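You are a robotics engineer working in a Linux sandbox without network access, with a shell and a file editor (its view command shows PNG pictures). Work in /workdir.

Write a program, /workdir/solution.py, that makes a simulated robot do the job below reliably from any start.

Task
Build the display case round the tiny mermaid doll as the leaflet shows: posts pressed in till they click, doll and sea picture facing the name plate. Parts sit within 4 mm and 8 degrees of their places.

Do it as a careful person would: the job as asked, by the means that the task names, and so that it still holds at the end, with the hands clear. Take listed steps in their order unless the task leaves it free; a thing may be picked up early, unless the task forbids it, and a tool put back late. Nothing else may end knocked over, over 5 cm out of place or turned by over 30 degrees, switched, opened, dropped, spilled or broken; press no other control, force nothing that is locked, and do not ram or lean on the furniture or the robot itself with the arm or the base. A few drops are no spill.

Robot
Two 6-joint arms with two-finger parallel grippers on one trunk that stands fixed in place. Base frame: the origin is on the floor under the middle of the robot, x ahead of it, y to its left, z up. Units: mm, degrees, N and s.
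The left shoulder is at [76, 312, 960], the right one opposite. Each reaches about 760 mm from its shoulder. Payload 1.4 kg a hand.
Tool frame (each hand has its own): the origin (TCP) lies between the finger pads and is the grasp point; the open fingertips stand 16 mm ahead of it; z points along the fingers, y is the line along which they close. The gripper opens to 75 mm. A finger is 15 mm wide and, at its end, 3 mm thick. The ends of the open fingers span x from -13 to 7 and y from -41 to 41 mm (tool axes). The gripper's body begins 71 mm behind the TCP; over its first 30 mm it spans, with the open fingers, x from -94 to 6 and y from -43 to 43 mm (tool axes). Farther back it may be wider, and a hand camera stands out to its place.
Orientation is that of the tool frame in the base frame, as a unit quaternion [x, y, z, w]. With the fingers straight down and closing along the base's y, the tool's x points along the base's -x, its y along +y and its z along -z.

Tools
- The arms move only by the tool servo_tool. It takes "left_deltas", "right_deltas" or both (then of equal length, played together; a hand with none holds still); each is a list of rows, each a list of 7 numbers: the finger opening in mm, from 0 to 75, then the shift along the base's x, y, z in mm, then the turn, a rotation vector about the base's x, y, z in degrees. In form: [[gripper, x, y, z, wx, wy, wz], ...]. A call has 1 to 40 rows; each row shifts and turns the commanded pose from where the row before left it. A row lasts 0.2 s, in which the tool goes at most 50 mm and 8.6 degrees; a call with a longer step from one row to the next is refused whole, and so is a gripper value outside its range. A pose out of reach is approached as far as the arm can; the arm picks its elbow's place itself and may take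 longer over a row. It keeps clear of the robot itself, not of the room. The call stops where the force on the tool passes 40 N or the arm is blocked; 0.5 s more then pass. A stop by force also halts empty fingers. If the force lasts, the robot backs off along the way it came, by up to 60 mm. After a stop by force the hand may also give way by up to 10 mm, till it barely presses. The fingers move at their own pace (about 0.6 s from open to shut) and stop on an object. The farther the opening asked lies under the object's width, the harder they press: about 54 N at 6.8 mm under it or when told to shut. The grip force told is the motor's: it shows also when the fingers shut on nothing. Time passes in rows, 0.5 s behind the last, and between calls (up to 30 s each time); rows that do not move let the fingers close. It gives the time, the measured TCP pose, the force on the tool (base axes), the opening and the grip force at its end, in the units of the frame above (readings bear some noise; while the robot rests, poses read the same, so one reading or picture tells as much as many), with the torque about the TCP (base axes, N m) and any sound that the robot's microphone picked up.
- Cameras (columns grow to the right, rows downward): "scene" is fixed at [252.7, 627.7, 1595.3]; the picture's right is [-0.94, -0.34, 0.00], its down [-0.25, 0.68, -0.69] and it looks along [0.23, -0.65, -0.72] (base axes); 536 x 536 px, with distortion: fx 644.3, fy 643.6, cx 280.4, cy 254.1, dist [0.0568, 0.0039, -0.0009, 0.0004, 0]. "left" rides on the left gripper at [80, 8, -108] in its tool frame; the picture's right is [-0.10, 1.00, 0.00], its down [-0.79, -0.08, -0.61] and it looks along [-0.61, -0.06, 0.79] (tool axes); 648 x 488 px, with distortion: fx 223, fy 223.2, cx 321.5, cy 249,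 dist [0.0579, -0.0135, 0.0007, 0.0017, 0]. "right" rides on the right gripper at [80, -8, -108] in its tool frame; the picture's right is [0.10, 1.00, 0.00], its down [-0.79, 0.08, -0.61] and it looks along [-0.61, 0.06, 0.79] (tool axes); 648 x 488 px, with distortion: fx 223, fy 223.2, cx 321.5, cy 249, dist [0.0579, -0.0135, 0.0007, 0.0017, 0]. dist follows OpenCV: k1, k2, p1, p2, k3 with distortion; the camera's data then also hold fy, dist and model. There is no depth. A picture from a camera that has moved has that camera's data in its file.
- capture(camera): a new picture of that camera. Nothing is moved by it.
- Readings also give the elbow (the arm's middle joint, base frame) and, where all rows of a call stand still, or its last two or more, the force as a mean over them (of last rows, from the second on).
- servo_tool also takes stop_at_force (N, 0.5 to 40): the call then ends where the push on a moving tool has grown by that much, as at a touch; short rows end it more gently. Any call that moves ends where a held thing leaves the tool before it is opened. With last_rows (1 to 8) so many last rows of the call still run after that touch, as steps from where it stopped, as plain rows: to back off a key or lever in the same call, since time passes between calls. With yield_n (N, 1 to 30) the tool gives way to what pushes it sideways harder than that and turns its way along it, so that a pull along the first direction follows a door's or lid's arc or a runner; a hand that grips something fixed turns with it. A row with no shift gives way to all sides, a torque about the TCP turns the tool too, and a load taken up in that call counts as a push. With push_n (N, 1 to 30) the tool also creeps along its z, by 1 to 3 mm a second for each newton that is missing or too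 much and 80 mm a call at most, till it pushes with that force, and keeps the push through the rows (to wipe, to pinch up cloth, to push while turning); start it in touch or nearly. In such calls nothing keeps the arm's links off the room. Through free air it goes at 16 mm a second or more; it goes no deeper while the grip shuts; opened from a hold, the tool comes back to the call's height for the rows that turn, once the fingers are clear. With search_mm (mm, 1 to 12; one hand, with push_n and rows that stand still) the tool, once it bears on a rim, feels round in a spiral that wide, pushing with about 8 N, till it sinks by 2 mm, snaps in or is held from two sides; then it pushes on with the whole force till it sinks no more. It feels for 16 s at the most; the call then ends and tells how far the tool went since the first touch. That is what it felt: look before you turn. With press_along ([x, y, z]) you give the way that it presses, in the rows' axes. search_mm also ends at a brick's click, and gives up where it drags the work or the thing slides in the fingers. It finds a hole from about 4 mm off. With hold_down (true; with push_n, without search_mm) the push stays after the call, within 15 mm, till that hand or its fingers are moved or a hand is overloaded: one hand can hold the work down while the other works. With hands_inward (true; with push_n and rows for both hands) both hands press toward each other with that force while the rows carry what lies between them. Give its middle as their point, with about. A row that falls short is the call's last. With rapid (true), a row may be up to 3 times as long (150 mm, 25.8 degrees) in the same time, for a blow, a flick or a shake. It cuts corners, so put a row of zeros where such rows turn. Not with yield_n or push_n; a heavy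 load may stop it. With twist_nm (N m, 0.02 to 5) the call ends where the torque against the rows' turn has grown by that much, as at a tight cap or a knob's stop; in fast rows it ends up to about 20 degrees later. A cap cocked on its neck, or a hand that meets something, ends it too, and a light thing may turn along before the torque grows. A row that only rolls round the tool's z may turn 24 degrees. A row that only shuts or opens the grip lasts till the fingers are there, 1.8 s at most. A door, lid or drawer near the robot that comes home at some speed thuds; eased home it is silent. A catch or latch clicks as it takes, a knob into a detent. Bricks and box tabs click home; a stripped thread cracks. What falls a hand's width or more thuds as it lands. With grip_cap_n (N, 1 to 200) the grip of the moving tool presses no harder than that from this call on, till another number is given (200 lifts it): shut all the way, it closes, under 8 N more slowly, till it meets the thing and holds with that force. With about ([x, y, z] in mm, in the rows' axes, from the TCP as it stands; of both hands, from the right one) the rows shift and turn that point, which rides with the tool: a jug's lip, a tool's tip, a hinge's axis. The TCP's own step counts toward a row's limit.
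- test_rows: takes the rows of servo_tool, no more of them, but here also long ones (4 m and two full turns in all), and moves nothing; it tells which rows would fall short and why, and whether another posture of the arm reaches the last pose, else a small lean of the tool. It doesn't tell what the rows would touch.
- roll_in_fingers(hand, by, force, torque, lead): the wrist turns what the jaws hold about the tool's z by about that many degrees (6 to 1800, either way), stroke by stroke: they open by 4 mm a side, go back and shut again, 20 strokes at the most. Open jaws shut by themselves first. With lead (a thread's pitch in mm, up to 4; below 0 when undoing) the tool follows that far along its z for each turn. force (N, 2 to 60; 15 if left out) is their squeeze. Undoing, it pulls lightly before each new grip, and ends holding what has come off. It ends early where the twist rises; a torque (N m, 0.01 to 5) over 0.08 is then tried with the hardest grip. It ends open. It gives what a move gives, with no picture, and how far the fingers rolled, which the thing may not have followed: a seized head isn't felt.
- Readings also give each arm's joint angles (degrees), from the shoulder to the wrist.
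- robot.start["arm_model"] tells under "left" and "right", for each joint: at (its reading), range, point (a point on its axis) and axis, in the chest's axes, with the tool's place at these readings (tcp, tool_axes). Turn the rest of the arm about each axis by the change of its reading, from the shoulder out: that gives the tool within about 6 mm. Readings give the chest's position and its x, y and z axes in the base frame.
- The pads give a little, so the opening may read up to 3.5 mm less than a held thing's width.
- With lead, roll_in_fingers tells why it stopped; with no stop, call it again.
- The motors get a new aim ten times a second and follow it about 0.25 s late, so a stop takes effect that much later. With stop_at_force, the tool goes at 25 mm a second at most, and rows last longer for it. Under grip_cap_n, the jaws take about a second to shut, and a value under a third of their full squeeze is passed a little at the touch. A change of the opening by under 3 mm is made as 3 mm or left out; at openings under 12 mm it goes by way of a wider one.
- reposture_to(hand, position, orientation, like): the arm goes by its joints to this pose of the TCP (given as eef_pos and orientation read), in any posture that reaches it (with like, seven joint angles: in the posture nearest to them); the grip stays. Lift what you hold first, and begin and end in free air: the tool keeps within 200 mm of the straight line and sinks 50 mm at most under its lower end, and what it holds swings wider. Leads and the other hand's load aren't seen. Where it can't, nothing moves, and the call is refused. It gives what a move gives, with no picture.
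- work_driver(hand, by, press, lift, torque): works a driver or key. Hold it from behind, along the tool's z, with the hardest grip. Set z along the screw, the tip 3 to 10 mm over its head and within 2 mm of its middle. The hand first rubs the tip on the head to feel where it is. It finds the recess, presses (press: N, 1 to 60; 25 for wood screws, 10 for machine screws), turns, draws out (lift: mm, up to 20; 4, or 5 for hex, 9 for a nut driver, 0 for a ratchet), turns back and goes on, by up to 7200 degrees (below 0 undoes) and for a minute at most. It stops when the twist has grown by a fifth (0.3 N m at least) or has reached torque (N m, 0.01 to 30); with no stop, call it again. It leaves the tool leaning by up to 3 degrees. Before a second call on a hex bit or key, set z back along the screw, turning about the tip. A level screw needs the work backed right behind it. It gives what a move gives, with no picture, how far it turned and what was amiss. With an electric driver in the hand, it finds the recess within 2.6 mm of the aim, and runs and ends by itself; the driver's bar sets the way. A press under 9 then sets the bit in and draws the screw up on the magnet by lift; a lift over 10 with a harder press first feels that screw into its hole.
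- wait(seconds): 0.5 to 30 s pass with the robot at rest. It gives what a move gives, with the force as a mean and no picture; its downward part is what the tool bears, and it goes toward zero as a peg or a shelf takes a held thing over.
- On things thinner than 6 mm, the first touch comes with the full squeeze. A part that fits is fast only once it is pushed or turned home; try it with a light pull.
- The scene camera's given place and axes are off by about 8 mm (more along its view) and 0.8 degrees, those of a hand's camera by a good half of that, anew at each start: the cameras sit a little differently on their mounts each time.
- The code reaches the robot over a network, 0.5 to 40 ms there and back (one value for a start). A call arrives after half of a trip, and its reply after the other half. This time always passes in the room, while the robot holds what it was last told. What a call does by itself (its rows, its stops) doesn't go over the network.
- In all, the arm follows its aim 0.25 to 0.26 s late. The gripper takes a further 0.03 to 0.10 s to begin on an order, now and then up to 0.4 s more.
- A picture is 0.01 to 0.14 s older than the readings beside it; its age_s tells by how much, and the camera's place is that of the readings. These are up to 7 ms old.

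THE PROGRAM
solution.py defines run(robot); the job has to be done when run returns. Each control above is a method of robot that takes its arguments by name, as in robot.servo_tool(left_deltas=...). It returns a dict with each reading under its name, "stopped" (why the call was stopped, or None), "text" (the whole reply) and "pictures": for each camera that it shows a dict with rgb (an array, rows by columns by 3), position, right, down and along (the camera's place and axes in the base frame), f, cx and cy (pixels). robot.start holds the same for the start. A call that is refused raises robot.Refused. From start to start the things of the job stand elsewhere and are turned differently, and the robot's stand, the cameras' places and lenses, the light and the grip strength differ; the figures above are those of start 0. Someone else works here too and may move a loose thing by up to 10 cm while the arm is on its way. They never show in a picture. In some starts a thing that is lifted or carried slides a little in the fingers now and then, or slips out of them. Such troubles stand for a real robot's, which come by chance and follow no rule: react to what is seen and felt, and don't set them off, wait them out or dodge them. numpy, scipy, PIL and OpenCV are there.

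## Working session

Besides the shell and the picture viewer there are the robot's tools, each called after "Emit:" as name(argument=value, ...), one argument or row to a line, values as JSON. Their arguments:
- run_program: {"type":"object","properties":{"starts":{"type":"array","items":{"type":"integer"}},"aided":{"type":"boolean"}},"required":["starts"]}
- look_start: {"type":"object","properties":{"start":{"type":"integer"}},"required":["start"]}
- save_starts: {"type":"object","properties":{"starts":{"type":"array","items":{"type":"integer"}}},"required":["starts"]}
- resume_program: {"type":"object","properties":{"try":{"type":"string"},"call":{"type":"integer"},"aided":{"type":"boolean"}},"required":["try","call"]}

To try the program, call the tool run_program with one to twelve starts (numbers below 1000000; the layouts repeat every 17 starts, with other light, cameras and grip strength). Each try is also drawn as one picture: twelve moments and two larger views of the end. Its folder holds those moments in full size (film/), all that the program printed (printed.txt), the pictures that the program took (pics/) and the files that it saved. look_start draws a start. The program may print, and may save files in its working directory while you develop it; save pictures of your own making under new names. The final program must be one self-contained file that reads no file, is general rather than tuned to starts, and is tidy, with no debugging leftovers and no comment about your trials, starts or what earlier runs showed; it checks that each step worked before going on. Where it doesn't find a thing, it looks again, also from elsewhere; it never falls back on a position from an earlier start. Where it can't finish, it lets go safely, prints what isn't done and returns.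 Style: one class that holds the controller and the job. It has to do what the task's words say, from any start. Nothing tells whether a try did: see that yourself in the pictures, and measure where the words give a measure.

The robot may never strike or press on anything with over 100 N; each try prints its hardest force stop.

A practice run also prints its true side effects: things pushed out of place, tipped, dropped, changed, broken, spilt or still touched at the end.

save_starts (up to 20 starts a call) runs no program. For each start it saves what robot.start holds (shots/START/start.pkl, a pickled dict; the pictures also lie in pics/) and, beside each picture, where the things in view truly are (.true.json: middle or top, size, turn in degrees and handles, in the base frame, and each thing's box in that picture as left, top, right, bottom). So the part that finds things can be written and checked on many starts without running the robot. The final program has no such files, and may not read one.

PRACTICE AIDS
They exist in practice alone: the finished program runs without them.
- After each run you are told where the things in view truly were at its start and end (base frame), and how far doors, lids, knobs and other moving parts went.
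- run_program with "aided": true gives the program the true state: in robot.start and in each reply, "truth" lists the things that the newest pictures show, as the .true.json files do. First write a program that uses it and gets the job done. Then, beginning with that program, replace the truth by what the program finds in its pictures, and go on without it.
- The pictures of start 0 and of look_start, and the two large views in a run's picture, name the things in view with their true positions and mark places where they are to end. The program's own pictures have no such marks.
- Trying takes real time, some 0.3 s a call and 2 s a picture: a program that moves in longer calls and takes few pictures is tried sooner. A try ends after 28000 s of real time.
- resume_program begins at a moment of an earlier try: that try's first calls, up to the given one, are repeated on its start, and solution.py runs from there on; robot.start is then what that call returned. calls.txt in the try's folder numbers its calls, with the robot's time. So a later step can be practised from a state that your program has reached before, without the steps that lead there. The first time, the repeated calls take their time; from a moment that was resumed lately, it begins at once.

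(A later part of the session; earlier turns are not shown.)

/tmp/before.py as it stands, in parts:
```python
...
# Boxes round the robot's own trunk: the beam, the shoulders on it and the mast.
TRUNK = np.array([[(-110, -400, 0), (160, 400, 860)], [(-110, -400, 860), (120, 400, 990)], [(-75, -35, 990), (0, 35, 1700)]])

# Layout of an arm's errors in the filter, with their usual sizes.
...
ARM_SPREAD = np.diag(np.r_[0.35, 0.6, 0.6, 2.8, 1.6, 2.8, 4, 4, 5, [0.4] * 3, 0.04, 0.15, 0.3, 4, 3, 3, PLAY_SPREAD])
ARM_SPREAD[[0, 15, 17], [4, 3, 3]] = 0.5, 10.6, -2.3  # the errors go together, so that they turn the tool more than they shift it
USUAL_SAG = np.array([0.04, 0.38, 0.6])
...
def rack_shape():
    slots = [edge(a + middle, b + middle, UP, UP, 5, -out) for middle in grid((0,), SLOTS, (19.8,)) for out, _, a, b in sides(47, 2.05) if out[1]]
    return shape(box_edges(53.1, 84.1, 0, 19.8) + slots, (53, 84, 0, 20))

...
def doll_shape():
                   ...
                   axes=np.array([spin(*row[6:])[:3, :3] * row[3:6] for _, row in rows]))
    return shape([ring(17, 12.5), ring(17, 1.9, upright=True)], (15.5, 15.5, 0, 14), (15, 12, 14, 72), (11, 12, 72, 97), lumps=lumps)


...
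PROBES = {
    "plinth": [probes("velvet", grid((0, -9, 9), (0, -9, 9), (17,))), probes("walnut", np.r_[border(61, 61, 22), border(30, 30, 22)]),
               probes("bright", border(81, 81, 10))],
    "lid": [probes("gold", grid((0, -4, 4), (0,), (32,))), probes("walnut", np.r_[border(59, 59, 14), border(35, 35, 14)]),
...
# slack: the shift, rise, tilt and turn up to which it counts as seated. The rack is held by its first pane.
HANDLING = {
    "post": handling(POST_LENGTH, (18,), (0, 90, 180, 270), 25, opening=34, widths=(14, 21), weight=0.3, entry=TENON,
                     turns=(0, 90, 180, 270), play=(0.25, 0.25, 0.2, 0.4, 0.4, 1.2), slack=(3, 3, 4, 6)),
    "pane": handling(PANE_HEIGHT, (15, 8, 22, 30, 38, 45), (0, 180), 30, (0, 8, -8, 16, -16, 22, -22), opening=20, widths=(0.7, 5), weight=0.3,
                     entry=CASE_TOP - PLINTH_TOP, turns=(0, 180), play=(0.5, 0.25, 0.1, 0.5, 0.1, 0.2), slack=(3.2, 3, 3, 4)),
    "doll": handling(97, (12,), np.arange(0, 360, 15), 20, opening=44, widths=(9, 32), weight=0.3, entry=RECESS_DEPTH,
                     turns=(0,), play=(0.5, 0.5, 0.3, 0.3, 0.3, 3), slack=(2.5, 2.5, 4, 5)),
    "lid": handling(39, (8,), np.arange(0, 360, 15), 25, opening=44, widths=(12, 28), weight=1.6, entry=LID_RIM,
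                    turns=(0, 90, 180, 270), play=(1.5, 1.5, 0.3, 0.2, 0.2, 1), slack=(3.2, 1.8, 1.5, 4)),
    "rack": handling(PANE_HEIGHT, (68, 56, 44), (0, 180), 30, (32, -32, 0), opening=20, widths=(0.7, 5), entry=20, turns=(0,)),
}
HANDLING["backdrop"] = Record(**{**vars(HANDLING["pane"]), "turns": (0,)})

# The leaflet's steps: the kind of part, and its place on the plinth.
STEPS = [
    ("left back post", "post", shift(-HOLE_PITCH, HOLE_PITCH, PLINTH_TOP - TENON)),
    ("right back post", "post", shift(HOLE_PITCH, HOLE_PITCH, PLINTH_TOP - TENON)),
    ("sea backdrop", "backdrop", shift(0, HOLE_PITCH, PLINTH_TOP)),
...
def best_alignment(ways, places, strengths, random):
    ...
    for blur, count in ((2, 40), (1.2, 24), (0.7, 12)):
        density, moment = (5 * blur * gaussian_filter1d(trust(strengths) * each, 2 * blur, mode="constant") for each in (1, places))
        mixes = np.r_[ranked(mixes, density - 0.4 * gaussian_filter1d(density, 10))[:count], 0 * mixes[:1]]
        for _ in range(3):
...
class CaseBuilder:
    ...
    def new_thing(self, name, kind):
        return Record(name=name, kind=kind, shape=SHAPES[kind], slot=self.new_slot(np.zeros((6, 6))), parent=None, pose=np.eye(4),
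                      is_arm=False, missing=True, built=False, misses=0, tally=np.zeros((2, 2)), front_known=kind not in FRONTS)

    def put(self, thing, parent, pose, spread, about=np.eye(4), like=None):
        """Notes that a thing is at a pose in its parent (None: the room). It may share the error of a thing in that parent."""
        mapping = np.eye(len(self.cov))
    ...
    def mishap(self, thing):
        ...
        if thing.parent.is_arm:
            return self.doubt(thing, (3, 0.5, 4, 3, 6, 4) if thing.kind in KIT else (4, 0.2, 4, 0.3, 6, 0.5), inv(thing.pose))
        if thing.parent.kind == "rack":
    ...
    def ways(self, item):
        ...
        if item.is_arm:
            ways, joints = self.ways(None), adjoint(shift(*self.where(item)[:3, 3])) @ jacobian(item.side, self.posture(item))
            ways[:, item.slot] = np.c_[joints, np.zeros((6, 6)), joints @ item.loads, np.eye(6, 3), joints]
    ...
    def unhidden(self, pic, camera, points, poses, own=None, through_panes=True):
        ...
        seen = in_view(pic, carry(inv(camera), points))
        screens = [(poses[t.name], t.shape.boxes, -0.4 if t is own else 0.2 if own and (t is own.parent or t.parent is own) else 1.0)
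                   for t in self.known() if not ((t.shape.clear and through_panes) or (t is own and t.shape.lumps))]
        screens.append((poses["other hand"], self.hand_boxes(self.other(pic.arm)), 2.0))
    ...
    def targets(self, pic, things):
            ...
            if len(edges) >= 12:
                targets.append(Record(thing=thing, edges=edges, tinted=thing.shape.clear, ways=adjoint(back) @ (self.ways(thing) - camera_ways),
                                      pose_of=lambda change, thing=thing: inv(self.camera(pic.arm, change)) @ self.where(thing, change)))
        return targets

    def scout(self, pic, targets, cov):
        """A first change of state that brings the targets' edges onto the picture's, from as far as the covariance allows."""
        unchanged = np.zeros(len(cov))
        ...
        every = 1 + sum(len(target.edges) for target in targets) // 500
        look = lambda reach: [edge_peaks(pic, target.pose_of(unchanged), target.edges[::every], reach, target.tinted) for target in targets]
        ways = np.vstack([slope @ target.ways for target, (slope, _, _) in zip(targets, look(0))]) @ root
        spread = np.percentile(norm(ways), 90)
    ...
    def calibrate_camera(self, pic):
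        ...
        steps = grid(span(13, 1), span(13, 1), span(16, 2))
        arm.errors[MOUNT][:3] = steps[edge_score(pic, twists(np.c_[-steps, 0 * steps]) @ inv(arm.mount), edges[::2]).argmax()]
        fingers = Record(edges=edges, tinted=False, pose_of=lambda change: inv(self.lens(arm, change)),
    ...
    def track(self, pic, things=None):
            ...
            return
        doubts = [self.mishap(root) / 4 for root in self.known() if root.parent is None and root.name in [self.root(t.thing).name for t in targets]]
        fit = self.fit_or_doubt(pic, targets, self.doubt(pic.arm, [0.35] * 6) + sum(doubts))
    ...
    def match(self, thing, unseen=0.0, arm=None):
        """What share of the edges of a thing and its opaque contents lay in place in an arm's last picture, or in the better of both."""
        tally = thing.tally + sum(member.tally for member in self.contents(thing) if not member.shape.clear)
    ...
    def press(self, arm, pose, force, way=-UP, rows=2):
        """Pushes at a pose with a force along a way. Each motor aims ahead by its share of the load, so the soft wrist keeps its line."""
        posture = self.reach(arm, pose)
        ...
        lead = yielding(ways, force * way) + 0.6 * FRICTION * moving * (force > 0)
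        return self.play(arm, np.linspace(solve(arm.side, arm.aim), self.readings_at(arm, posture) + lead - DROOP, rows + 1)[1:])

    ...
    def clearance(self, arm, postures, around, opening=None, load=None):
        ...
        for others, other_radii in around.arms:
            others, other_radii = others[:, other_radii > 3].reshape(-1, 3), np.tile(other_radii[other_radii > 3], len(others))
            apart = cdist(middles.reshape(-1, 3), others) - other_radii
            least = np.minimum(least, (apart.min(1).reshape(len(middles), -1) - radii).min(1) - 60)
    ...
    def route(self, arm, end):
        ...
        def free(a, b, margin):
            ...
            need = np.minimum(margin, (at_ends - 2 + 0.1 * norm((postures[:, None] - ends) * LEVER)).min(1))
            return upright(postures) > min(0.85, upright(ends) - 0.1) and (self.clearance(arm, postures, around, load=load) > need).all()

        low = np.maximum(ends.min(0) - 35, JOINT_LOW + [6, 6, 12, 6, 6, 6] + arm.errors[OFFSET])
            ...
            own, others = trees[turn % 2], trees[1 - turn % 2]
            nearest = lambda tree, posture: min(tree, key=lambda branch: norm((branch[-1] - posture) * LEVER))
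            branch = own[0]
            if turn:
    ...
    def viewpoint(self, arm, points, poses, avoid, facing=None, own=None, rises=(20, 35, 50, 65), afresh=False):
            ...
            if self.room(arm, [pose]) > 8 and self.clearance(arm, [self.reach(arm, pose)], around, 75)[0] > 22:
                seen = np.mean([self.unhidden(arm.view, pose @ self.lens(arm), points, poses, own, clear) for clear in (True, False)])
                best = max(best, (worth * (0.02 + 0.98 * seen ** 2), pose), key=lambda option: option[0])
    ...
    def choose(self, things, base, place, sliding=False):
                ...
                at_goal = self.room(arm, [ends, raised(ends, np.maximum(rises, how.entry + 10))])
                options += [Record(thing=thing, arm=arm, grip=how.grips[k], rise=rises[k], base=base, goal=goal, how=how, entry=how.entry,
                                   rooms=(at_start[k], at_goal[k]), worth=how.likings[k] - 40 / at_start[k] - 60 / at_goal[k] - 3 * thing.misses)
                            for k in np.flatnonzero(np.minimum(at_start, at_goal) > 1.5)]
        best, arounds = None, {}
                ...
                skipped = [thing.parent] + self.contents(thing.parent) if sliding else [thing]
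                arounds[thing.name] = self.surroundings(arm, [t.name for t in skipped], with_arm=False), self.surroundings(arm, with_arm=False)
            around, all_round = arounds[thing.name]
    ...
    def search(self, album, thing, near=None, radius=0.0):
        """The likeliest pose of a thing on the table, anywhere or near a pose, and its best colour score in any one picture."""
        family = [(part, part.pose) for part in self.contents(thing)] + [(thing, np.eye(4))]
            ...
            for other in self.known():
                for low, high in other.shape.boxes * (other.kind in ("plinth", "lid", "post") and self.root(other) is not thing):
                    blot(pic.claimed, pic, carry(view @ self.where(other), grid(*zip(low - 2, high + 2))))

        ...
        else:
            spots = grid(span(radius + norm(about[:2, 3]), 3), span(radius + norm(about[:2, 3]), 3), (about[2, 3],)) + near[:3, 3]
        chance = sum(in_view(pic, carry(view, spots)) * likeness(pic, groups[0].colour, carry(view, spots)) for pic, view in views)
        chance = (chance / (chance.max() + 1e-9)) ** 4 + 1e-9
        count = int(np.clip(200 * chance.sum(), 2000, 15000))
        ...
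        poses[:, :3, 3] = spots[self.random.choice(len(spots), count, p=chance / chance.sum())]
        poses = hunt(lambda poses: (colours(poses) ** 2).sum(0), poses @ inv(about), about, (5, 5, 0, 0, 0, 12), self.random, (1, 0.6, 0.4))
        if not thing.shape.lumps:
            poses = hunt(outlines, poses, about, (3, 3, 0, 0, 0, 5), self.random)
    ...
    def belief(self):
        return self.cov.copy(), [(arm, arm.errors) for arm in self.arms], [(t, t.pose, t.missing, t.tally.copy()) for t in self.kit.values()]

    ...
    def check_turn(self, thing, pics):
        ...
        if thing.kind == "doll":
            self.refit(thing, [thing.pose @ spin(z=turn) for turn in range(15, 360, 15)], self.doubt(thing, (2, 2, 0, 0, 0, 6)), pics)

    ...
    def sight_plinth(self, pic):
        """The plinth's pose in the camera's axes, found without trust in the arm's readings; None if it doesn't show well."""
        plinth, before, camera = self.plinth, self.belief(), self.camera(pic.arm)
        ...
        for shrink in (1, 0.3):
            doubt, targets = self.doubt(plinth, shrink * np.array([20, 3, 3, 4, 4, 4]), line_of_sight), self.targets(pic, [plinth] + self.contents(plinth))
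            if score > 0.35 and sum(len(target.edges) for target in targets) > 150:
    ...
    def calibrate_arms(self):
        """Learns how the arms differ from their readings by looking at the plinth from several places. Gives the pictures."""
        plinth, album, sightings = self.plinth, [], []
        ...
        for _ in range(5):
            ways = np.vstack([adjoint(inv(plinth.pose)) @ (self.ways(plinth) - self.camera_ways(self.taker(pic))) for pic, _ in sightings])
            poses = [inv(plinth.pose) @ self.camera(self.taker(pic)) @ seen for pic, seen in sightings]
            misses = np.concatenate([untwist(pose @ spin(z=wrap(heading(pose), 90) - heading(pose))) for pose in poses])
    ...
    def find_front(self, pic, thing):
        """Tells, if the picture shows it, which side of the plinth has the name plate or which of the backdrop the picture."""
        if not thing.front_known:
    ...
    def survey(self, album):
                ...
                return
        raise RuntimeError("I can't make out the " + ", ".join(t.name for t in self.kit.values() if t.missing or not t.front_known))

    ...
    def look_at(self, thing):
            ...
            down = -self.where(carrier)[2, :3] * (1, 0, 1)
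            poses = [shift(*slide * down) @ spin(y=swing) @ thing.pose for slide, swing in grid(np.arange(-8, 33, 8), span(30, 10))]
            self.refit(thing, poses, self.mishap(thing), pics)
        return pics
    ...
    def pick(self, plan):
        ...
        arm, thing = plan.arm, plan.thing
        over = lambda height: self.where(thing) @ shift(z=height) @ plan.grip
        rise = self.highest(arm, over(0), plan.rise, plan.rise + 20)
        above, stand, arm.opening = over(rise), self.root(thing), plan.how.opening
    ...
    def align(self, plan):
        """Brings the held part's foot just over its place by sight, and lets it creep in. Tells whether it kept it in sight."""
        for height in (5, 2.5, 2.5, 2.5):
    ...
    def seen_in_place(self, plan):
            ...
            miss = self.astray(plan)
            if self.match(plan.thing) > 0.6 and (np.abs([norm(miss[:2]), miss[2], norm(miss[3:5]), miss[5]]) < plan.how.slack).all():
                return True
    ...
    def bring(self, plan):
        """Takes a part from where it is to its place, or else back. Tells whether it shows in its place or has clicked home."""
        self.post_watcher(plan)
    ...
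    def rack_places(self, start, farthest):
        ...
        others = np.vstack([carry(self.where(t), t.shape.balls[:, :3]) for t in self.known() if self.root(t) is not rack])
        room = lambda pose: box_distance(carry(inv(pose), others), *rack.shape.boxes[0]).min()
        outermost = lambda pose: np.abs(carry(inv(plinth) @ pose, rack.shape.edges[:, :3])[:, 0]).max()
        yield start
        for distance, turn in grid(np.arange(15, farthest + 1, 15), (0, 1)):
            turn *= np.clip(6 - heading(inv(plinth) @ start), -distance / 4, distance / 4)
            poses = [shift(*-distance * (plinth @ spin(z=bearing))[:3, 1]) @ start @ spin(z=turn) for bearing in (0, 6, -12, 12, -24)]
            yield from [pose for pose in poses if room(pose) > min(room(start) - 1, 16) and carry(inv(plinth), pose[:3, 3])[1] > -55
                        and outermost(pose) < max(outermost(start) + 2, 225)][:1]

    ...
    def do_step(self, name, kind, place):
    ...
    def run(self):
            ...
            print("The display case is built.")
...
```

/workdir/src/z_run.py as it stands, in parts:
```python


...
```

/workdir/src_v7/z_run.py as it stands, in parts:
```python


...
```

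```bash
cd /workdir && cat > /tmp/tidy.py <<'EOF'
import sys; sys.path.insert(0,'/workdir')
from ed import *
A,B,C,D,E,F='a_head','b_track','c_move','d_plan','e_find','f_job'
sub(A,'TRUNK = np.array([[(-110, -400, 0), (160, 400, 860)], [(-110, -400, 860), (120, 400, 990)], [(-75, -35, 990), (0, 35, 1700)]])',
 'TRUNK = np.array([[(-110, -400, 0), (160, 400, 860)], [(-110, -400, 860), (120, 400, 990)],\n                  [(-75, -35, 990), (0, 35, 1700)]])')
sub(A,'  # the errors go together, so that they turn the tool more than they shift it','  # errors that go together: they turn the tool more than they shift it')
sub(A,'UP, UP, 5, -out) for middle in grid((0,), SLOTS, (19.8,)) for out','UP, UP, 5, -out)\n             for middle in grid((0,), SLOTS, (19.8,)) for out')
sub(A,'ring(17, 1.9, upright=True)], (15.5,','ring(17, 1.9, upright=True)],\n                 (15.5,')
sub(A,'''(17,))), probes("walnut", np.r_[border(61, 61, 22), border(30, 30, 22)]),
               probes("bright"''','''(17,))),
               probes("walnut", np.r_[border(61, 61, 22), border(30, 30, 22)]), probes("bright"''')
block(A,'HANDLING = {','HANDLING["backdrop"]','''HANDLING = {
    "post": handling(POST_LENGTH, (18,), (0, 90, 180, 270), 25,
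                     opening=34, widths=(14, 21), weight=0.3, entry=TENON, turns=(0, 90, 180, 270),
                     play=(0.25, 0.25, 0.2, 0.4, 0.4, 1.2), slack=(3, 3, 4, 6)),
    "pane": handling(PANE_HEIGHT, (15, 8, 22, 30, 38, 45), (0, 180), 30, (0, 8, -8, 16, -16, 22, -22),
                     opening=20, widths=(0.7, 5), weight=0.3, entry=CASE_TOP - PLINTH_TOP, turns=(0, 180),
                     play=(0.5, 0.25, 0.1, 0.5, 0.1, 0.2), slack=(3.2, 3, 3, 4)),
    "doll": handling(97, (12,), np.arange(0, 360, 15), 20,
                     opening=44, widths=(9, 32), weight=0.3, entry=RECESS_DEPTH, turns=(0,),
                     play=(0.5, 0.5, 0.3, 0.3, 0.3, 3), slack=(2.5, 2.5, 4, 5)),
    "lid": handling(39, (8,), np.arange(0, 360, 15), 25,
                    opening=44, widths=(12, 28), weight=1.6, entry=LID_RIM, turns=(0, 90, 180, 270),
                    play=(1.5, 1.5, 0.3, 0.2, 0.2, 1), slack=(3.2, 1.8, 1.5, 4)),
    "rack": handling(PANE_HEIGHT, (68, 56, 44), (0, 180), 30, (32, -32, 0),
                     opening=20, widths=(0.7, 5), entry=20, turns=(0,)),
}
''')
sub(A,'mode="constant") for each in (1, places))','mode="constant")\n                           for each in (1, places))')
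sub(B,'''slot=self.new_slot(np.zeros((6, 6))), parent=None, pose=np.eye(4),
                      is_arm=False, missing=True, built=False, misses=0, tally''','''slot=self.new_slot(np.zeros((6, 6))),
                      parent=None, pose=np.eye(4), is_arm=False, missing=True, built=False, misses=0,
                      tally''')
sub(B,'Notes that a thing is at a pose in its parent (None: the room). It may share the error of a thing in that parent.','Notes that a thing is at a pose in its parent (None: the room). It may share the error of another there.')
sub(B,'''            return self.doubt(thing, (3, 0.5, 4, 3, 6, 4) if thing.kind in KIT else (4, 0.2, 4, 0.3, 6, 0.5), inv(thing.pose))''',
'''            spread = (3, 0.5, 4, 3, 6, 4) if thing.kind in KIT else (4, 0.2, 4, 0.3, 6, 0.5)
            return self.doubt(thing, spread, inv(thing.pose))''')
sub(B,'''            ways, joints = self.ways(None), adjoint(shift''','''            ways = self.ways(None)
            joints = adjoint(shift''')
sub(B,'t.shape.boxes, -0.4 if t is own','t.shape.boxes,\n                    -0.4 if t is own')
sub(B,'''                targets.append(Record(thing=thing, edges=edges, tinted=thing.shape.clear, ways=adjoint(back) @ (self.ways(thing) - camera_ways),
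                                      pose_of=lambda''','''                targets.append(Record(
                    thing=thing, edges=edges, tinted=thing.shape.clear, ways=adjoint(back) @ (self.ways(thing) - camera_ways),
                    pose_of=lambda''')
sub(B,"A first change of state that brings the targets' edges onto the picture's, from as far as the covariance allows.","A first change of state that brings the targets' edges onto the picture's, as far as the covariance allows.")
sub(B,'''        look = lambda reach: [edge_peaks(pic, target.pose_of(unchanged), target.edges[::every], reach, target.tinted) for target in targets]
''','''
        def look(reach):
            return [edge_peaks(pic, t.pose_of(unchanged), t.edges[::every], reach, t.tinted) for t in targets]

''')
sub(B,'''        arm.errors[MOUNT][:3] = steps[edge_score(pic, twists(np.c_[-steps, 0 * steps]) @ inv(arm.mount), edges[::2]).argmax()]''',
'''        scores = edge_score(pic, twists(np.c_[-steps, 0 * steps]) @ inv(arm.mount), edges[::2])
        arm.errors[MOUNT][:3] = steps[scores.argmax()]''')
sub(B,'''        doubts = [self.mishap(root) / 4 for root in self.known() if root.parent is None and root.name in [self.root(t.thing).name for t in targets]]''',
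'''        roots = [self.root(target.thing).name for target in targets]
        doubts = [self.mishap(thing) / 4 for thing in self.known() if thing.parent is None and thing.name in roots]''')
sub(B,"What share of the edges of a thing and its opaque contents lay in place in an arm's last picture, or in the better of both.","The share of the edges of a thing and its opaque contents in place in an arm's last picture, or the better one.")
sub(C,'Pushes at a pose with a force along a way. Each motor aims ahead by its share of the load, so the soft wrist keeps its line.','Pushes at a pose with a force along a way. Each motor aims ahead by its load, so the soft wrist keeps its line.')
sub(C,'''        return self.play(arm, np.linspace(solve(arm.side, arm.aim), self.readings_at(arm, posture) + lead - DROOP, rows + 1)[1:])''',
'''        aim = self.readings_at(arm, posture) + lead - DROOP
        return self.play(arm, np.linspace(solve(arm.side, arm.aim), aim, rows + 1)[1:])''')
sub(D,'''            others, other_radii = others[:, other_radii > 3].reshape(-1, 3), np.tile(other_radii[other_radii > 3], len(others))
            apart = cdist(middles.reshape(-1, 3), others) - other_radii''','''            large = other_radii > 3
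            apart = cdist(middles.reshape(-1, 3), others[:, large].reshape(-1, 3)) - np.tile(other_radii[large], len(others))''')
sub(D,'''            return upright(postures) > min(0.85, upright(ends) - 0.1) and (self.clearance(arm, postures, around, load=load) > need).all()
''','''            return (upright(postures) > min(0.85, upright(ends) - 0.1)
                    and (self.clearance(arm, postures, around, load=load) > need).all())

        def nearest(tree, posture):
            return min(tree, key=lambda branch: norm((branch[-1] - posture) * LEVER))
''')
sub(D,'''            nearest = lambda tree, posture: min(tree, key=lambda branch: norm((branch[-1] - posture) * LEVER))
''','')
sub(D,'''                seen = np.mean([self.unhidden(arm.view, pose @ self.lens(arm), points''','''                camera = pose @ self.lens(arm)
                seen = np.mean([self.unhidden(arm.view, camera, points''')
sub(D,'''goal=goal, how=how, entry=how.entry,
                                   rooms=(at_start[k], at_goal[k]), worth=''','''goal=goal,
                                   how=how, entry=how.entry, rooms=(at_start[k], at_goal[k]),
                                   worth=''')
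sub(D,'''arounds[thing.name] = self.surroundings(arm, [t.name for t in skipped], with_arm=False), self.surroundings(arm, with_arm=False)''',
'''arounds[thing.name] = (self.surroundings(arm, [t.name for t in skipped], with_arm=False),
                                       self.surroundings(arm, with_arm=False))''')
sub(E,'anywhere or near a pose, and its best colour score in any one picture.','anywhere or near a pose, and its best colour score in a picture.')
sub(E,'''                for low, high in other.shape.boxes * (other.kind in ("plinth", "lid", "post") and self.root(other) is not thing):
                    blot(''','''                if other.kind in ("plinth", "lid", "post") and self.root(other) is not thing:
                    for low, high in other.shape.boxes:
                        blot(''')
sub(E,'''            spots = grid(span(radius + norm(about[:2, 3]), 3), span(radius + norm(about[:2, 3]), 3), (about[2, 3],)) + near[:3, 3]''',
'''            aside = span(radius + norm(about[:2, 3]), 3)
            spots = grid(aside, aside, (about[2, 3],)) + near[:3, 3]''')
sub(E,'carry(view, spots)) for pic, view in views)','carry(view, spots))\n                     for pic, view in views)')
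sub(E,'''        poses = hunt(lambda poses: (colours(poses) ** 2).sum(0), poses @ inv(about), about, (5,''','''        poses = hunt(lambda poses: (colours(poses) ** 2).sum(0), poses @ inv(about), about,
                     (5,''')
sub(E,'''        return self.cov.copy(), [(arm, arm.errors) for arm in self.arms], [(t, t.pose, t.missing, t.tally.copy()) for t in self.kit.values()]''',
'''        return (self.cov.copy(), [(arm, arm.errors) for arm in self.arms],
                [(thing, thing.pose, thing.missing, thing.tally.copy()) for thing in self.kit.values()])''')
sub(E,'''            self.refit(thing, [thing.pose @ spin(z=turn) for turn in range(15, 360, 15)], self.doubt(thing, (2, 2, 0, 0, 0, 6)), pics)''',
'''            poses = [thing.pose @ spin(z=turn) for turn in range(15, 360, 15)]
            self.refit(thing, poses, self.doubt(thing, (2, 2, 0, 0, 0, 6)), pics)''')
sub(E,"found without trust in the arm's readings; None if it doesn't show well.","found without trust in the readings; None if it shows badly.")
sub(E,'''            doubt, targets = self.doubt(plinth, shrink * np.array([20, 3, 3, 4, 4, 4]), line_of_sight), self.targets(''','''            doubt = self.doubt(plinth, shrink * np.array([20, 3, 3, 4, 4, 4]), line_of_sight)
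            targets = self.targets(''')
sub(E,'by looking at the plinth from several places. Gives the pictures.','from looks at the plinth all round. Gives the pictures.')
sub(E,'self.camera_ways(self.taker(pic))) for pic, _ in sightings])','self.camera_ways(self.taker(pic)))\n                              for pic, _ in sightings])')
sub(E,'Tells, if the picture shows it, which side of the plinth has the name plate or which of the backdrop the picture.',"Notes, if it shows, which side of the plinth has the name plate or which side of the backdrop the sea.")
sub(E,'''        raise RuntimeError("I can't make out the " + ", ".join(t.name for t in self.kit.values() if t.missing or not t.front_known))''',
'''        unknown = [thing.name for thing in self.kit.values() if thing.missing or not thing.front_known]
        raise RuntimeError("I can't make out the " + ", ".join(unknown))''')
sub(E,'@ thing.pose for slide, swing in','@ thing.pose\n                     for slide, swing in')
sub(F,'and lets it creep in. Tells whether it kept it in sight.','and lets it creep in. Tells whether that worked.')
sub(F,'''            if self.match(plan.thing) > 0.6 and (np.abs([norm(miss[:2]), miss[2], norm(miss[3:5]), miss[5]]) < plan.how.slack).all():''',
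'''            sizes = np.abs([norm(miss[:2]), miss[2], norm(miss[3:5]), miss[5]])
            if self.match(plan.thing) > 0.6 and (sizes < plan.how.slack).all():''')
sub(F,'Tells whether it shows in its place or has clicked home.','Tells whether it shows there or has clicked home.')
sub(F,'''        room = lambda pose: box_distance(carry(inv(pose), others), *rack.shape.boxes[0]).min()
        outermost = lambda pose: np.abs(carry(inv(plinth) @ pose, rack.shape.edges[:, :3])[:, 0]).max()
        yield start
''','''
        def room(pose):
            return box_distance(carry(inv(pose), others), *rack.shape.boxes[0]).min()

        def outermost(pose):
            return np.abs(carry(inv(plinth) @ pose, rack.shape.edges[:, :3])[:, 0]).max()

        def fits(pose):
            return (room(pose) > min(room(start) - 1, 16) and carry(inv(plinth), pose[:3, 3])[1] > -55
                    and outermost(pose) < max(outermost(start) + 2, 225))

        yield start
''')
sub(F,'''@ start @ spin(z=turn) for bearing in (0, 6, -12, 12, -24)]
            yield from [pose for pose in poses if room(pose) > min(room(start) - 1, 16) and carry(inv(plinth), pose[:3, 3])[1] > -55
                        and outermost(pose) < max(outermost(start) + 2, 225)][:1]''','''@ start @ spin(z=turn)
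                     for bearing in (0, 6, -12, 12, -24)]
            yield from list(filter(fits, poses))[:1]''')
sub(F,'''            things = [thing for thing in things if thing.parent is self.plinth] or things[kind == "pane" and len(things) > 1:]''',
'''            kept = int(kind == "pane" and len(things) > 1)
            things = [thing for thing in things if thing.parent is self.plinth] or things[kept:]''')
sub(F,'''        over = lambda height: self.where(thing) @ shift(z=height) @ plan.grip
''','''
        def over(height):
            return self.where(thing) @ shift(z=height) @ plan.grip

''')
sub(F,'except (RuntimeError, self.robot.Refused) as','except (RuntimeError, np.linalg.LinAlgError, self.robot.Refused) as')
EOF
python3 /tmp/tidy.py && ./mk2.sh src/z_run.py && awk 'length>126{print FNR": "length": "$0}' solution.py; grep -n "rooms\|= lambda" solution.py src/dev_base.py; python3 - <<'EOF'
import ast,difflib
a=ast.unparse(ast.parse(open('/tmp/before.py').read())).splitlines(); b=ast.unparse(ast.parse(open('/workdir/solution.py').read())).splitlines()
for l in difflib.unified_diff(a,b,lineterm='',n=0):
    if not l.startswith('@@') and '"""' not in l: print(l[:230])
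EOF
```

```text
solution.py:1256:                                   how=how, entry=how.entry, rooms=(at_start[k], at_goal[k]),
src/dev_base.py:73:        if hasattr(x, 'grip'): return f"[{x.thing.name} {x.arm.name} {gripinfo(x.grip)} rooms {np.round(x.rooms)} clear {x.clear:.0f} worth {x.worth:.1f}]"
--- 
+++ 
-            return self.doubt(thing, (3, 0.5, 4, 3, 6, 4) if thing.kind in KIT else (4, 0.2, 4, 0.3, 6, 0.5), inv(thing.pose))
+            spread = (3, 0.5, 4, 3, 6, 4) if thing.kind in KIT else (4, 0.2, 4, 0.3, 6, 0.5)
+            return self.doubt(thing, spread, inv(thing.pose))
-            ways, joints = (self.ways(None), adjoint(shift(*self.where(item)[:3, 3])) @ jacobian(item.side, self.posture(item)))
+            ways = self.ways(None)
+            joints = adjoint(shift(*self.where(item)[:3, 3])) @ jacobian(item.side, self.posture(item))
-        look = lambda reach: [edge_peaks(pic, target.pose_of(unchanged), target.edges[::every], reach, target.tinted) for target in targets]
+
+        def look(reach):
+            return [edge_peaks(pic, t.pose_of(unchanged), t.edges[::every], reach, t.tinted) for t in targets]
-        arm.errors[MOUNT][:3] = steps[edge_score(pic, twists(np.c_[-steps, 0 * steps]) @ inv(arm.mount), edges[::2]).argmax()]
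+        scores = edge_score(pic, twists(np.c_[-steps, 0 * steps]) @ inv(arm.mount), edges[::2])
+        arm.errors[MOUNT][:3] = steps[scores.argmax()]
-        doubts = [self.mishap(root) / 4 for root in self.known() if root.parent is None and root.name in [self.root(t.thing).name for t in targets]]
+        roots = [self.root(target.thing).name for target in targets]
+        doubts = [self.mishap(thing) / 4 for thing in self.known() if thing.parent is None and thing.name in roots]
-        return self.play(arm, np.linspace(solve(arm.side, arm.aim), self.readings_at(arm, posture) + lead - DROOP, rows + 1)[1:])
+        aim = self.readings_at(arm, posture) + lead - DROOP
+        return self.play(arm, np.linspace(solve(arm.side, arm.aim), aim, rows + 1)[1:])
-            others, other_radii = (others[:, other_radii > 3].reshape(-1, 3), np.tile(other_radii[other_radii > 3], len(others)))
-            apart = cdist(middles.reshape(-1, 3), others) - other_radii
+            large = other_radii > 3
+            apart = cdist(middles.reshape(-1, 3), others[:, large].reshape(-1, 3)) - np.tile(other_radii[large], len(others))
+
+        def nearest(tree, posture):
+            return min(tree, key=lambda branch: norm((branch[-1] - posture) * LEVER))
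-            nearest = lambda tree, posture: min(tree, key=lambda branch: norm((branch[-1] - posture) * LEVER))
-                seen = np.mean([self.unhidden(arm.view, pose @ self.lens(arm), points, poses, own, clear) for clear in (True, False)])
+                camera = pose @ self.lens(arm)
+                seen = np.mean([self.unhidden(arm.view, camera, points, poses, own, clear) for clear in (True, False)])
-                for low, high in other.shape.boxes * (other.kind in ('plinth', 'lid', 'post') and self.root(other) is not thing):
-                    blot(pic.claimed, pic, carry(view @ self.where(other), grid(*zip(low - 2, high + 2))))
+                if other.kind in ('plinth', 'lid', 'post') and self.root(other) is not thing:
+                    for low, high in other.shape.boxes:
+                        blot(pic.claimed, pic, carry(view @ self.where(other), grid(*zip(low - 2, high + 2))))
-            spots = grid(span(radius + norm(about[:2, 3]), 3), span(radius + norm(about[:2, 3]), 3), (about[2, 3],)) + near[:3, 3]
+            aside = span(radius + norm(about[:2, 3]), 3)
+            spots = grid(aside, aside, (about[2, 3],)) + near[:3, 3]
-        return (self.cov.copy(), [(arm, arm.errors) for arm in self.arms], [(t, t.pose, t.missing, t.tally.copy()) for t in self.kit.values()])
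+        return (self.cov.copy(), [(arm, arm.errors) for arm in self.arms], [(thing, thing.pose, thing.missing, thing.tally.copy()) for thing in self.kit.values()])
-            self.refit(thing, [thing.pose @ spin(z=turn) for turn in range(15, 360, 15)], self.doubt(thing, (2, 2, 0, 0, 0, 6)), pics)
+            poses = [thing.pose @ spin(z=turn) for turn in range(15, 360, 15)]
+            self.refit(thing, poses, self.doubt(thing, (2, 2, 0, 0, 0, 6)), pics)
-            doubt, targets = (self.doubt(plinth, shrink * np.array([20, 3, 3, 4, 4, 4]), line_of_sight), self.targets(pic, [plinth] + self.contents(plinth)))
+            doubt = self.doubt(plinth, shrink * np.array([20, 3, 3, 4, 4, 4]), line_of_sight)
+            targets = self.targets(pic, [plinth] + self.contents(plinth))
-        raise RuntimeError("I can't make out the " + ', '.join((t.name for t in self.kit.values() if t.missing or not t.front_known)))
+        unknown = [thing.name for thing in self.kit.values() if thing.missing or not thing.front_known]
+        raise RuntimeError("I can't make out the " + ', '.join(unknown))
-        over = lambda height: self.where(thing) @ shift(z=height) @ plan.grip
+
+        def over(height):
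+            return self.where(thing) @ shift(z=height) @ plan.grip
-            if self.match(plan.thing) > 0.6 and (np.abs([norm(miss[:2]), miss[2], norm(miss[3:5]), miss[5]]) < plan.how.slack).all():
+            sizes = np.abs([norm(miss[:2]), miss[2], norm(miss[3:5]), miss[5]])
+            if self.match(plan.thing) > 0.6 and (sizes < plan.how.slack).all():
-        room = lambda pose: box_distance(carry(inv(pose), others), *rack.shape.boxes[0]).min()
-        outermost = lambda pose: np.abs(carry(inv(plinth) @ pose, rack.shape.edges[:, :3])[:, 0]).max()
+
+        def room(pose):
+            return box_distance(carry(inv(pose), others), *rack.shape.boxes[0]).min()
+
+        def outermost(pose):
+            return np.abs(carry(inv(plinth) @ pose, rack.shape.edges[:, :3])[:, 0]).max()
+
+        def fits(pose):
+            return room(pose) > min(room(start) - 1, 16) and carry(inv(plinth), pose[:3, 3])[1] > -55 and (outermost(pose) < max(outermost(start) + 2, 225))
-            yield from [pose for pose in poses if room(pose) > min(room(start) - 1, 16) and carry(inv(plinth), pose[:3, 3])[1] > -55 and (outermost(pose) < max(outermost(start) + 2, 225))][:1]
+            yield from list(filter(fits, poses))[:1]
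-            things = [thing for thing in things if thing.parent is self.plinth] or things[kind == 'pane' and len(things) > 1:]
+            kept = int(kind == 'pane' and len(things) > 1)
+            things = [thing for thing in things if thing.parent is self.plinth] or things[kept:]
-        except (RuntimeError, self.robot.Refused) as trouble:
+        except (RuntimeError, np.linalg.LinAlgError, self.robot.Refused) as trouble:
```

```bash
cd /workdir && python3 - <<'EOF'
from ed import *
sub('d_plan','''goal=goal,
                                   how=how, entry=how.entry, rooms=(at_start[k], at_goal[k]),
''','''goal=goal,
                                   how=how, entry=how.entry,
''')
sub('src/dev_base.py',' rooms {np.round(x.rooms)}','')
EOF
./mk2.sh src/z_run.py; md5sum solution.py; wc -l solution.py; grep -n "truth\|open(\|pickle\|print(" solution.py; cat clean.sh; df -h /workdir | tail -1
```

```text
e84d53b083f0061cde312359e23c4789  solution.py
1876 solution.py
1864:            print("The display case is built.")
1866:            print(f"Stopped: {trouble}. Not done: {', '.join(name for name, _, _ in steps)}.")
#!/bin/bash
rm -rf /workdir/runs/*/pics; df -h /workdir | tail -1
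/dev/vda        252G   15G   67G  18% /
```

Emit:
run_program(
  starts=[75,76,77,78,79,80],
)

```text
start 75: the program ran to its end; ended at 590 s after 522 calls; force stops 0; side effects: none; picture: runs/036_start75/film.png
truly, at the start (base frame, mm): case plinth middle [398.0, 117.0, 741.0], turned -99.0 degrees; sea backdrop middle [560.0, 272.0, 791.0], turned -90.0 degrees; clear pane middle [515.0, 272.0, 791.0], turned -90.0 degrees; clear pane middle [470.0, 272.0, 791.0], turned -90.0 degrees; clear pane middle [425.0, 272.0, 791.0], turned -90.0 degrees; tiny mermaid doll middle [312.0, -9.0, 778.0], turned -148.0 degrees; case lid middle [576.0, -7.0, 749.0], turned -99.0 degrees; grooved post middle [403.0, 3.0, 800.0], turned -99.0 degrees; grooved post middle [458.0, -6.0, 800.0], turned -99.0 degrees; grooved post middle [396.0, -41.0, 800.0], turned -99.0 degrees; grooved post middle [451.0, -49.0, 800.0], turned -99.0 degrees; slotted block middle [493.0, 272.0, 740.0], turned -90.0 degrees; post block middle [427.0, -23.0, 739.0], turned -99.0 degrees; closed laptop middle [514.0, 499.0, 738.0], turned -9.0 degrees; photo printer middle [544.0, 593.0, 783.0], turned -9.0 degrees
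truly, at the end (base frame, mm): case plinth middle [398.0, 117.0, 741.0], turned -99.0 degrees; sea backdrop middle [448.0, 109.0, 808.0], turned -99.0 degrees; clear pane middle [391.0, 67.0, 808.0], turned -9.0 degrees; clear pane middle [406.0, 166.0, 808.0], turned -9.0 degrees; clear pane middle [349.0, 125.0, 808.0], turned -99.0 degrees; tiny mermaid doll middle [399.0, 117.0, 794.0], turned -99.0 degrees; case lid middle [398.0, 118.0, 880.0], turned -99.0 degrees; grooved post middle [440.0, 60.0, 804.0], turned -99.0 degrees; grooved post middle [357.0, 174.0, 804.0], turned -8.0 degrees; grooved post middle [456.0, 158.0, 804.0], turned -9.0 degrees; grooved post middle [341.0, 75.0, 804.0], turned -9.0 degrees; photo printer middle [544.0, 593.0, 783.0], turned -9.0 degrees; closed laptop middle [514.0, 499.0, 738.0], turned -9.0 degrees; slotted block middle [493.0, 272.0, 740.0], turned -90.0 degrees
The display case is built.

start 76: the program ran to its end; ended at 726 s after 641 calls; force stops 0; side effects: none; picture: runs/036_start76/film.png
truly, at the start (base frame, mm): case plinth middle [434.0, 82.0, 741.0], turned -99.0 degrees; sea backdrop middle [605.0, 235.0, 791.0], turned -93.0 degrees; clear pane middle [560.0, 237.0, 791.0], turned -93.0 degrees; clear pane middle [515.0, 239.0, 791.0], turned -93.0 degrees; clear pane middle [470.0, 241.0, 791.0], turned -93.0 degrees; tiny mermaid doll middle [367.0, -35.0, 778.0], turned -57.0 degrees; case lid middle [612.0, -42.0, 749.0], turned -99.0 degrees; grooved post middle [438.0, -32.0, 800.0], turned -99.0 degrees; grooved post middle [493.0, -41.0, 800.0], turned -99.0 degrees; grooved post middle [431.0, -76.0, 800.0], turned -99.0 degrees; grooved post middle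 [486.0, -85.0, 800.0], turned -99.0 degrees; photo printer middle [579.0, 558.0, 783.0], turned -9.0 degrees; closed laptop middle [550.0, 464.0, 738.0], turned -9.0 degrees; slotted block middle [537.0, 238.0, 740.0], turned -93.0 degrees
truly, at the end (base frame, mm): case plinth middle [434.0, 82.0, 741.0], turned -99.0 degrees; sea backdrop middle [484.0, 74.0, 808.0], turned -99.0 degrees; clear pane middle [441.0, 131.0, 808.0], turned -9.0 degrees; clear pane middle [426.0, 32.0, 808.0], turned -9.0 degrees; clear pane middle [385.0, 90.0, 808.0], turned -99.0 degrees; tiny mermaid doll middle [433.0, 81.0, 794.0], turned -100.0 degrees; case lid middle [433.0, 82.0, 880.0], turned -99.0 degrees; grooved post middle [491.0, 123.0, 804.0], turned -9.0 degrees; grooved post middle [377.0, 40.0, 804.0], turned -8.0 degrees; grooved post middle [392.0, 139.0, 804.0], turned -98.0 degrees; photo printer middle [579.0, 558.0, 783.0], turned -9.0 degrees; closed laptop middle [550.0, 464.0, 738.0], turned -9.0 degrees
The display case is built.

start 77: the program ran to its end; ended at 636 s after 597 calls; force stops 0; side effects: none; picture: runs/036_start77/film.png
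truly, at the start (base frame, mm): case plinth middle [399.0, 264.0, 741.0], turned -54.0 degrees; sea backdrop middle [371.0, 457.0, 791.0], turned -45.0 degrees; clear pane middle [339.0, 425.0, 791.0], turned -45.0 degrees; clear pane middle [308.0, 393.0, 791.0], turned -45.0 degrees; clear pane middle [276.0, 362.0, 791.0], turned -45.0 degrees; tiny mermaid doll middle [463.0, 90.0, 778.0], turned 54.0 degrees; case lid middle [612.0, 303.0, 749.0], turned -54.0 degrees; grooved post middle [489.0, 194.0, 800.0], turned -72.0 degrees; grooved post middle [542.0, 211.0, 800.0], turned -72.0 degrees; grooved post middle [502.0, 152.0, 800.0], turned -72.0 degrees; grooved post middle [555.0, 169.0, 800.0], turned -72.0 degrees; slotted block middle [324.0, 409.0, 740.0], turned -45.0 degrees; post block middle [522.0, 181.0, 739.0], turned -72.0 degrees; closed laptop middle [211.0, 616.0, 738.0], turned 36.0 degrees
truly, at the end (base frame, mm): case plinth middle [399.0, 264.0, 741.0], turned -54.0 degrees; sea backdrop middle [441.0, 294.0, 808.0], turned -54.0 degrees; clear pane middle [370.0, 304.0, 808.0], turned 36.0 degrees; clear pane middle [429.0, 224.0, 808.0], turned 36.0 degrees; clear pane middle [359.0, 235.0, 808.0], turned -54.0 degrees; tiny mermaid doll middle [399.0, 265.0, 794.0], turned -54.0 degrees; case lid middle [400.0, 264.0, 880.0], turned -54.0 degrees; grooved post middle [469.0, 253.0, 804.0], turned -54.0 degrees; grooved post middle [388.0, 194.0, 804.0], turned -144.0 degrees; grooved post middle [410.0, 334.0, 804.0], turned 36.0 degrees; grooved post middle [329.0, 275.0, 804.0], turned -54.0 degrees; closed laptop middle [211.0, 616.0, 738.0], turned 36.0 degrees; slotted block middle [323.0, 409.0, 740.0], turned -45.0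 degrees; photo printer middle [165.0, 704.0, 783.0], turned 36.0 degrees
The display case is built.

start 78: the program ran to its end; ended at 617 s after 547 calls; force stops 0; side effects: none; picture: runs/036_start78/film.png
truly, at the start (base frame, mm): case plinth middle [434.0, 11.0, 741.0], turned -99.0 degrees; sea backdrop middle [568.0, 171.0, 791.0], turned -96.0 degrees; clear pane middle [524.0, 176.0, 791.0], turned -96.0 degrees; clear pane middle [479.0, 181.0, 791.0], turned -96.0 degrees; clear pane middle [434.0, 186.0, 791.0], turned -96.0 degrees; tiny mermaid doll middle [353.0, -137.0, 778.0], turned -57.0 degrees; case lid middle [618.0, -99.0, 749.0], turned -98.0 degrees; grooved post middle [438.0, -103.0, 800.0], turned -99.0 degrees; grooved post middle [493.0, -112.0, 800.0], turned -99.0 degrees; grooved post middle [431.0, -147.0, 800.0], turned -99.0 degrees; grooved post middle [486.0, -156.0, 800.0], turned -99.0 degrees; photo printer middle [579.0, 487.0, 783.0], turned -9.0 degrees; closed laptop middle [550.0, 393.0, 738.0], turned -9.0 degrees; slotted block middle [501.0, 178.0, 740.0], turned -96.0 degrees
truly, at the end (base frame, mm): case plinth middle [434.0, 11.0, 741.0], turned -99.0 degrees; sea backdrop middle [484.0, 3.0, 808.0], turned -99.0 degrees; clear pane middle [426.0, -38.0, 808.0], turned -9.0 degrees; clear pane middle [441.0, 60.0, 808.0], turned -9.0 degrees; clear pane middle [385.0, 19.0, 808.0], turned -99.0 degrees; tiny mermaid doll middle [434.0, 10.0, 794.0], turned -100.0 degrees; case lid middle [434.0, 11.0, 880.0], turned -99.0 degrees; grooved post middle [491.0, 52.0, 804.0], turned -8.0 degrees; grooved post middle [377.0, -31.0, 804.0], turned -9.0 degrees; grooved post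 middle [475.0, -46.0, 804.0], turned -99.0 degrees; grooved post middle [392.0, 68.0, 804.0], turned -99.0 degrees; photo printer middle [579.0, 487.0, 783.0], turned -9.0 degrees; closed laptop middle [550.0, 393.0, 738.0], turned -9.0 degrees
The display case is built.

start 79: the program ran to its end; ended at 733 s after 657 calls; force stops 0; side effects: none; picture: runs/036_start79/film.png
truly, at the start (base frame, mm): case plinth middle [398.0, 117.0, 741.0], turned -99.0 degrees; sea backdrop middle [583.0, 244.0, 791.0], turned -94.0 degrees; clear pane middle [538.0, 246.0, 791.0], turned -94.0 degrees; clear pane middle [494.0, 249.0, 791.0], turned -94.0 degrees; clear pane middle [449.0, 252.0, 791.0], turned -94.0 degrees; tiny mermaid doll middle [324.0, 0.0, 778.0], turned -65.0 degrees; case lid middle [576.0, -6.0, 749.0], turned -99.0 degrees; grooved post middle [409.0, -1.0, 800.0], turned -106.0 degrees; grooved post middle [463.0, -16.0, 800.0], turned -106.0 degrees; grooved post middle [397.0, -43.0, 800.0], turned -106.0 degrees; grooved post middle [451.0, -58.0, 800.0], turned -106.0 degrees; photo printer middle [544.0, 593.0, 783.0], turned -9.0 degrees; closed laptop middle [514.0, 499.0, 738.0], turned -9.0 degrees; pencil case middle [690.0, -758.0, 892.0], turned -124.0 degrees
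truly, at the end (base frame, mm): case plinth middle [399.0, 117.0, 741.0], turned -99.0 degrees; sea backdrop middle [449.0, 110.0, 808.0], turned -99.0 degrees; clear pane middle [407.0, 166.0, 808.0], turned -9.0 degrees; clear pane middle [349.0, 125.0, 808.0], turned -99.0 degrees; tiny mermaid doll middle [399.0, 116.0, 794.0], turned -99.0 degrees; case lid middle [400.0, 116.0, 880.0], turned -99.0 degrees; grooved post middle [342.0, 75.0, 804.0], turned -98.0 degrees; grooved post middle [456.0, 159.0, 804.0], turned -9.0 degrees; grooved post middle [357.0, 174.0, 804.0], turned -98.0 degrees; photo printer middle [544.0, 593.0, 783.0], turned -9.0 degrees; closed laptop middle [514.0, 499.0, 738.0], turned -9.0 degrees
The display case is built.

start 80: the program ran to its end; ended at 753 s after 692 calls; force stops 0; side effects: none; picture: runs/036_start80/film.png
truly, at the start (base frame, mm): case plinth middle [434.0, 11.0, 741.0], turned -99.0 degrees; sea backdrop middle [590.0, 153.0, 791.0], turned -106.0 degrees; clear pane middle [547.0, 165.0, 791.0], turned -106.0 degrees; clear pane middle [504.0, 178.0, 791.0], turned -106.0 degrees; clear pane middle [460.0, 190.0, 791.0], turned -106.0 degrees; tiny mermaid doll middle [363.0, -114.0, 778.0], turned -69.0 degrees; case lid middle [608.0, -107.0, 749.0], turned -101.0 degrees; grooved post middle [438.0, -103.0, 800.0], turned -99.0 degrees; grooved post middle [493.0, -112.0, 800.0], turned -99.0 degrees; grooved post middle [431.0, -147.0, 800.0], turned -99.0 degrees; grooved post middle [486.0, -156.0, 800.0], turned -99.0 degrees; post block middle [462.0, -129.0, 739.0], turned -99.0 degrees; photo printer middle [579.0, 487.0, 783.0], turned -9.0 degrees; closed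 laptop middle [550.0, 393.0, 738.0], turned -9.0 degrees
truly, at the end (base frame, mm): case plinth middle [434.0, 11.0, 741.0], turned -99.0 degrees; sea backdrop middle [484.0, 3.0, 808.0], turned -99.0 degrees; clear pane middle [442.0, 60.0, 808.0], turned -9.0 degrees; clear pane middle [426.0, -39.0, 808.0], turned -9.0 degrees; clear pane middle [385.0, 19.0, 808.0], turned -99.0 degrees; tiny mermaid doll middle [435.0, 11.0, 794.0], turned -101.0 degrees; case lid middle [434.0, 11.0, 880.0], turned -99.0 degrees; grooved post middle [491.0, 52.0, 804.0], turned -9.0 degrees; grooved post middle [377.0, -31.0, 804.0], turned -9.0 degrees; grooved post middle [475.0, -46.0, 804.0], turned -97.0 degrees; grooved post middle [392.0, 68.0, 804.0], turned -99.0 degrees; photo printer middle [579.0, 487.0, 783.0], turned -9.0 degrees; closed laptop middle [550.0, 393.0, 738.0], turned -9.0 degrees
The display case is built.
```

```bash
cd /workdir && ls runs/036_start75 runs/036_start75/film | head -40; head -5 runs/036_start75/calls.txt | cut -c1-200; for s in 75 76 77 78 79 80; do echo $s $(grep -ci "click\|snap" runs/036_start$s/calls.txt) $(grep -ci "thud" runs/036_start$s/calls.txt); done
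```

```text
runs/036_start75:
calls.txt
film
film.png
pics
printed.txt
solution.py

runs/036_start75/film:
00_0s.png
01_28s.png
02_82s.png
03_107s.png
04_140s.png
05_175s.png
06_218s.png
07_270s.png
08_337s.png
09_395s.png
10_491s.png
11_590s.png
1 0.1 s capture
2 0.3 s capture
3 2.5 s servo_tool
4 2.5 s capture
5 5.2 s servo_tool
75 0 0
76 0 0
77 0 0
78 0 0
79 0 0
80 0 0
```

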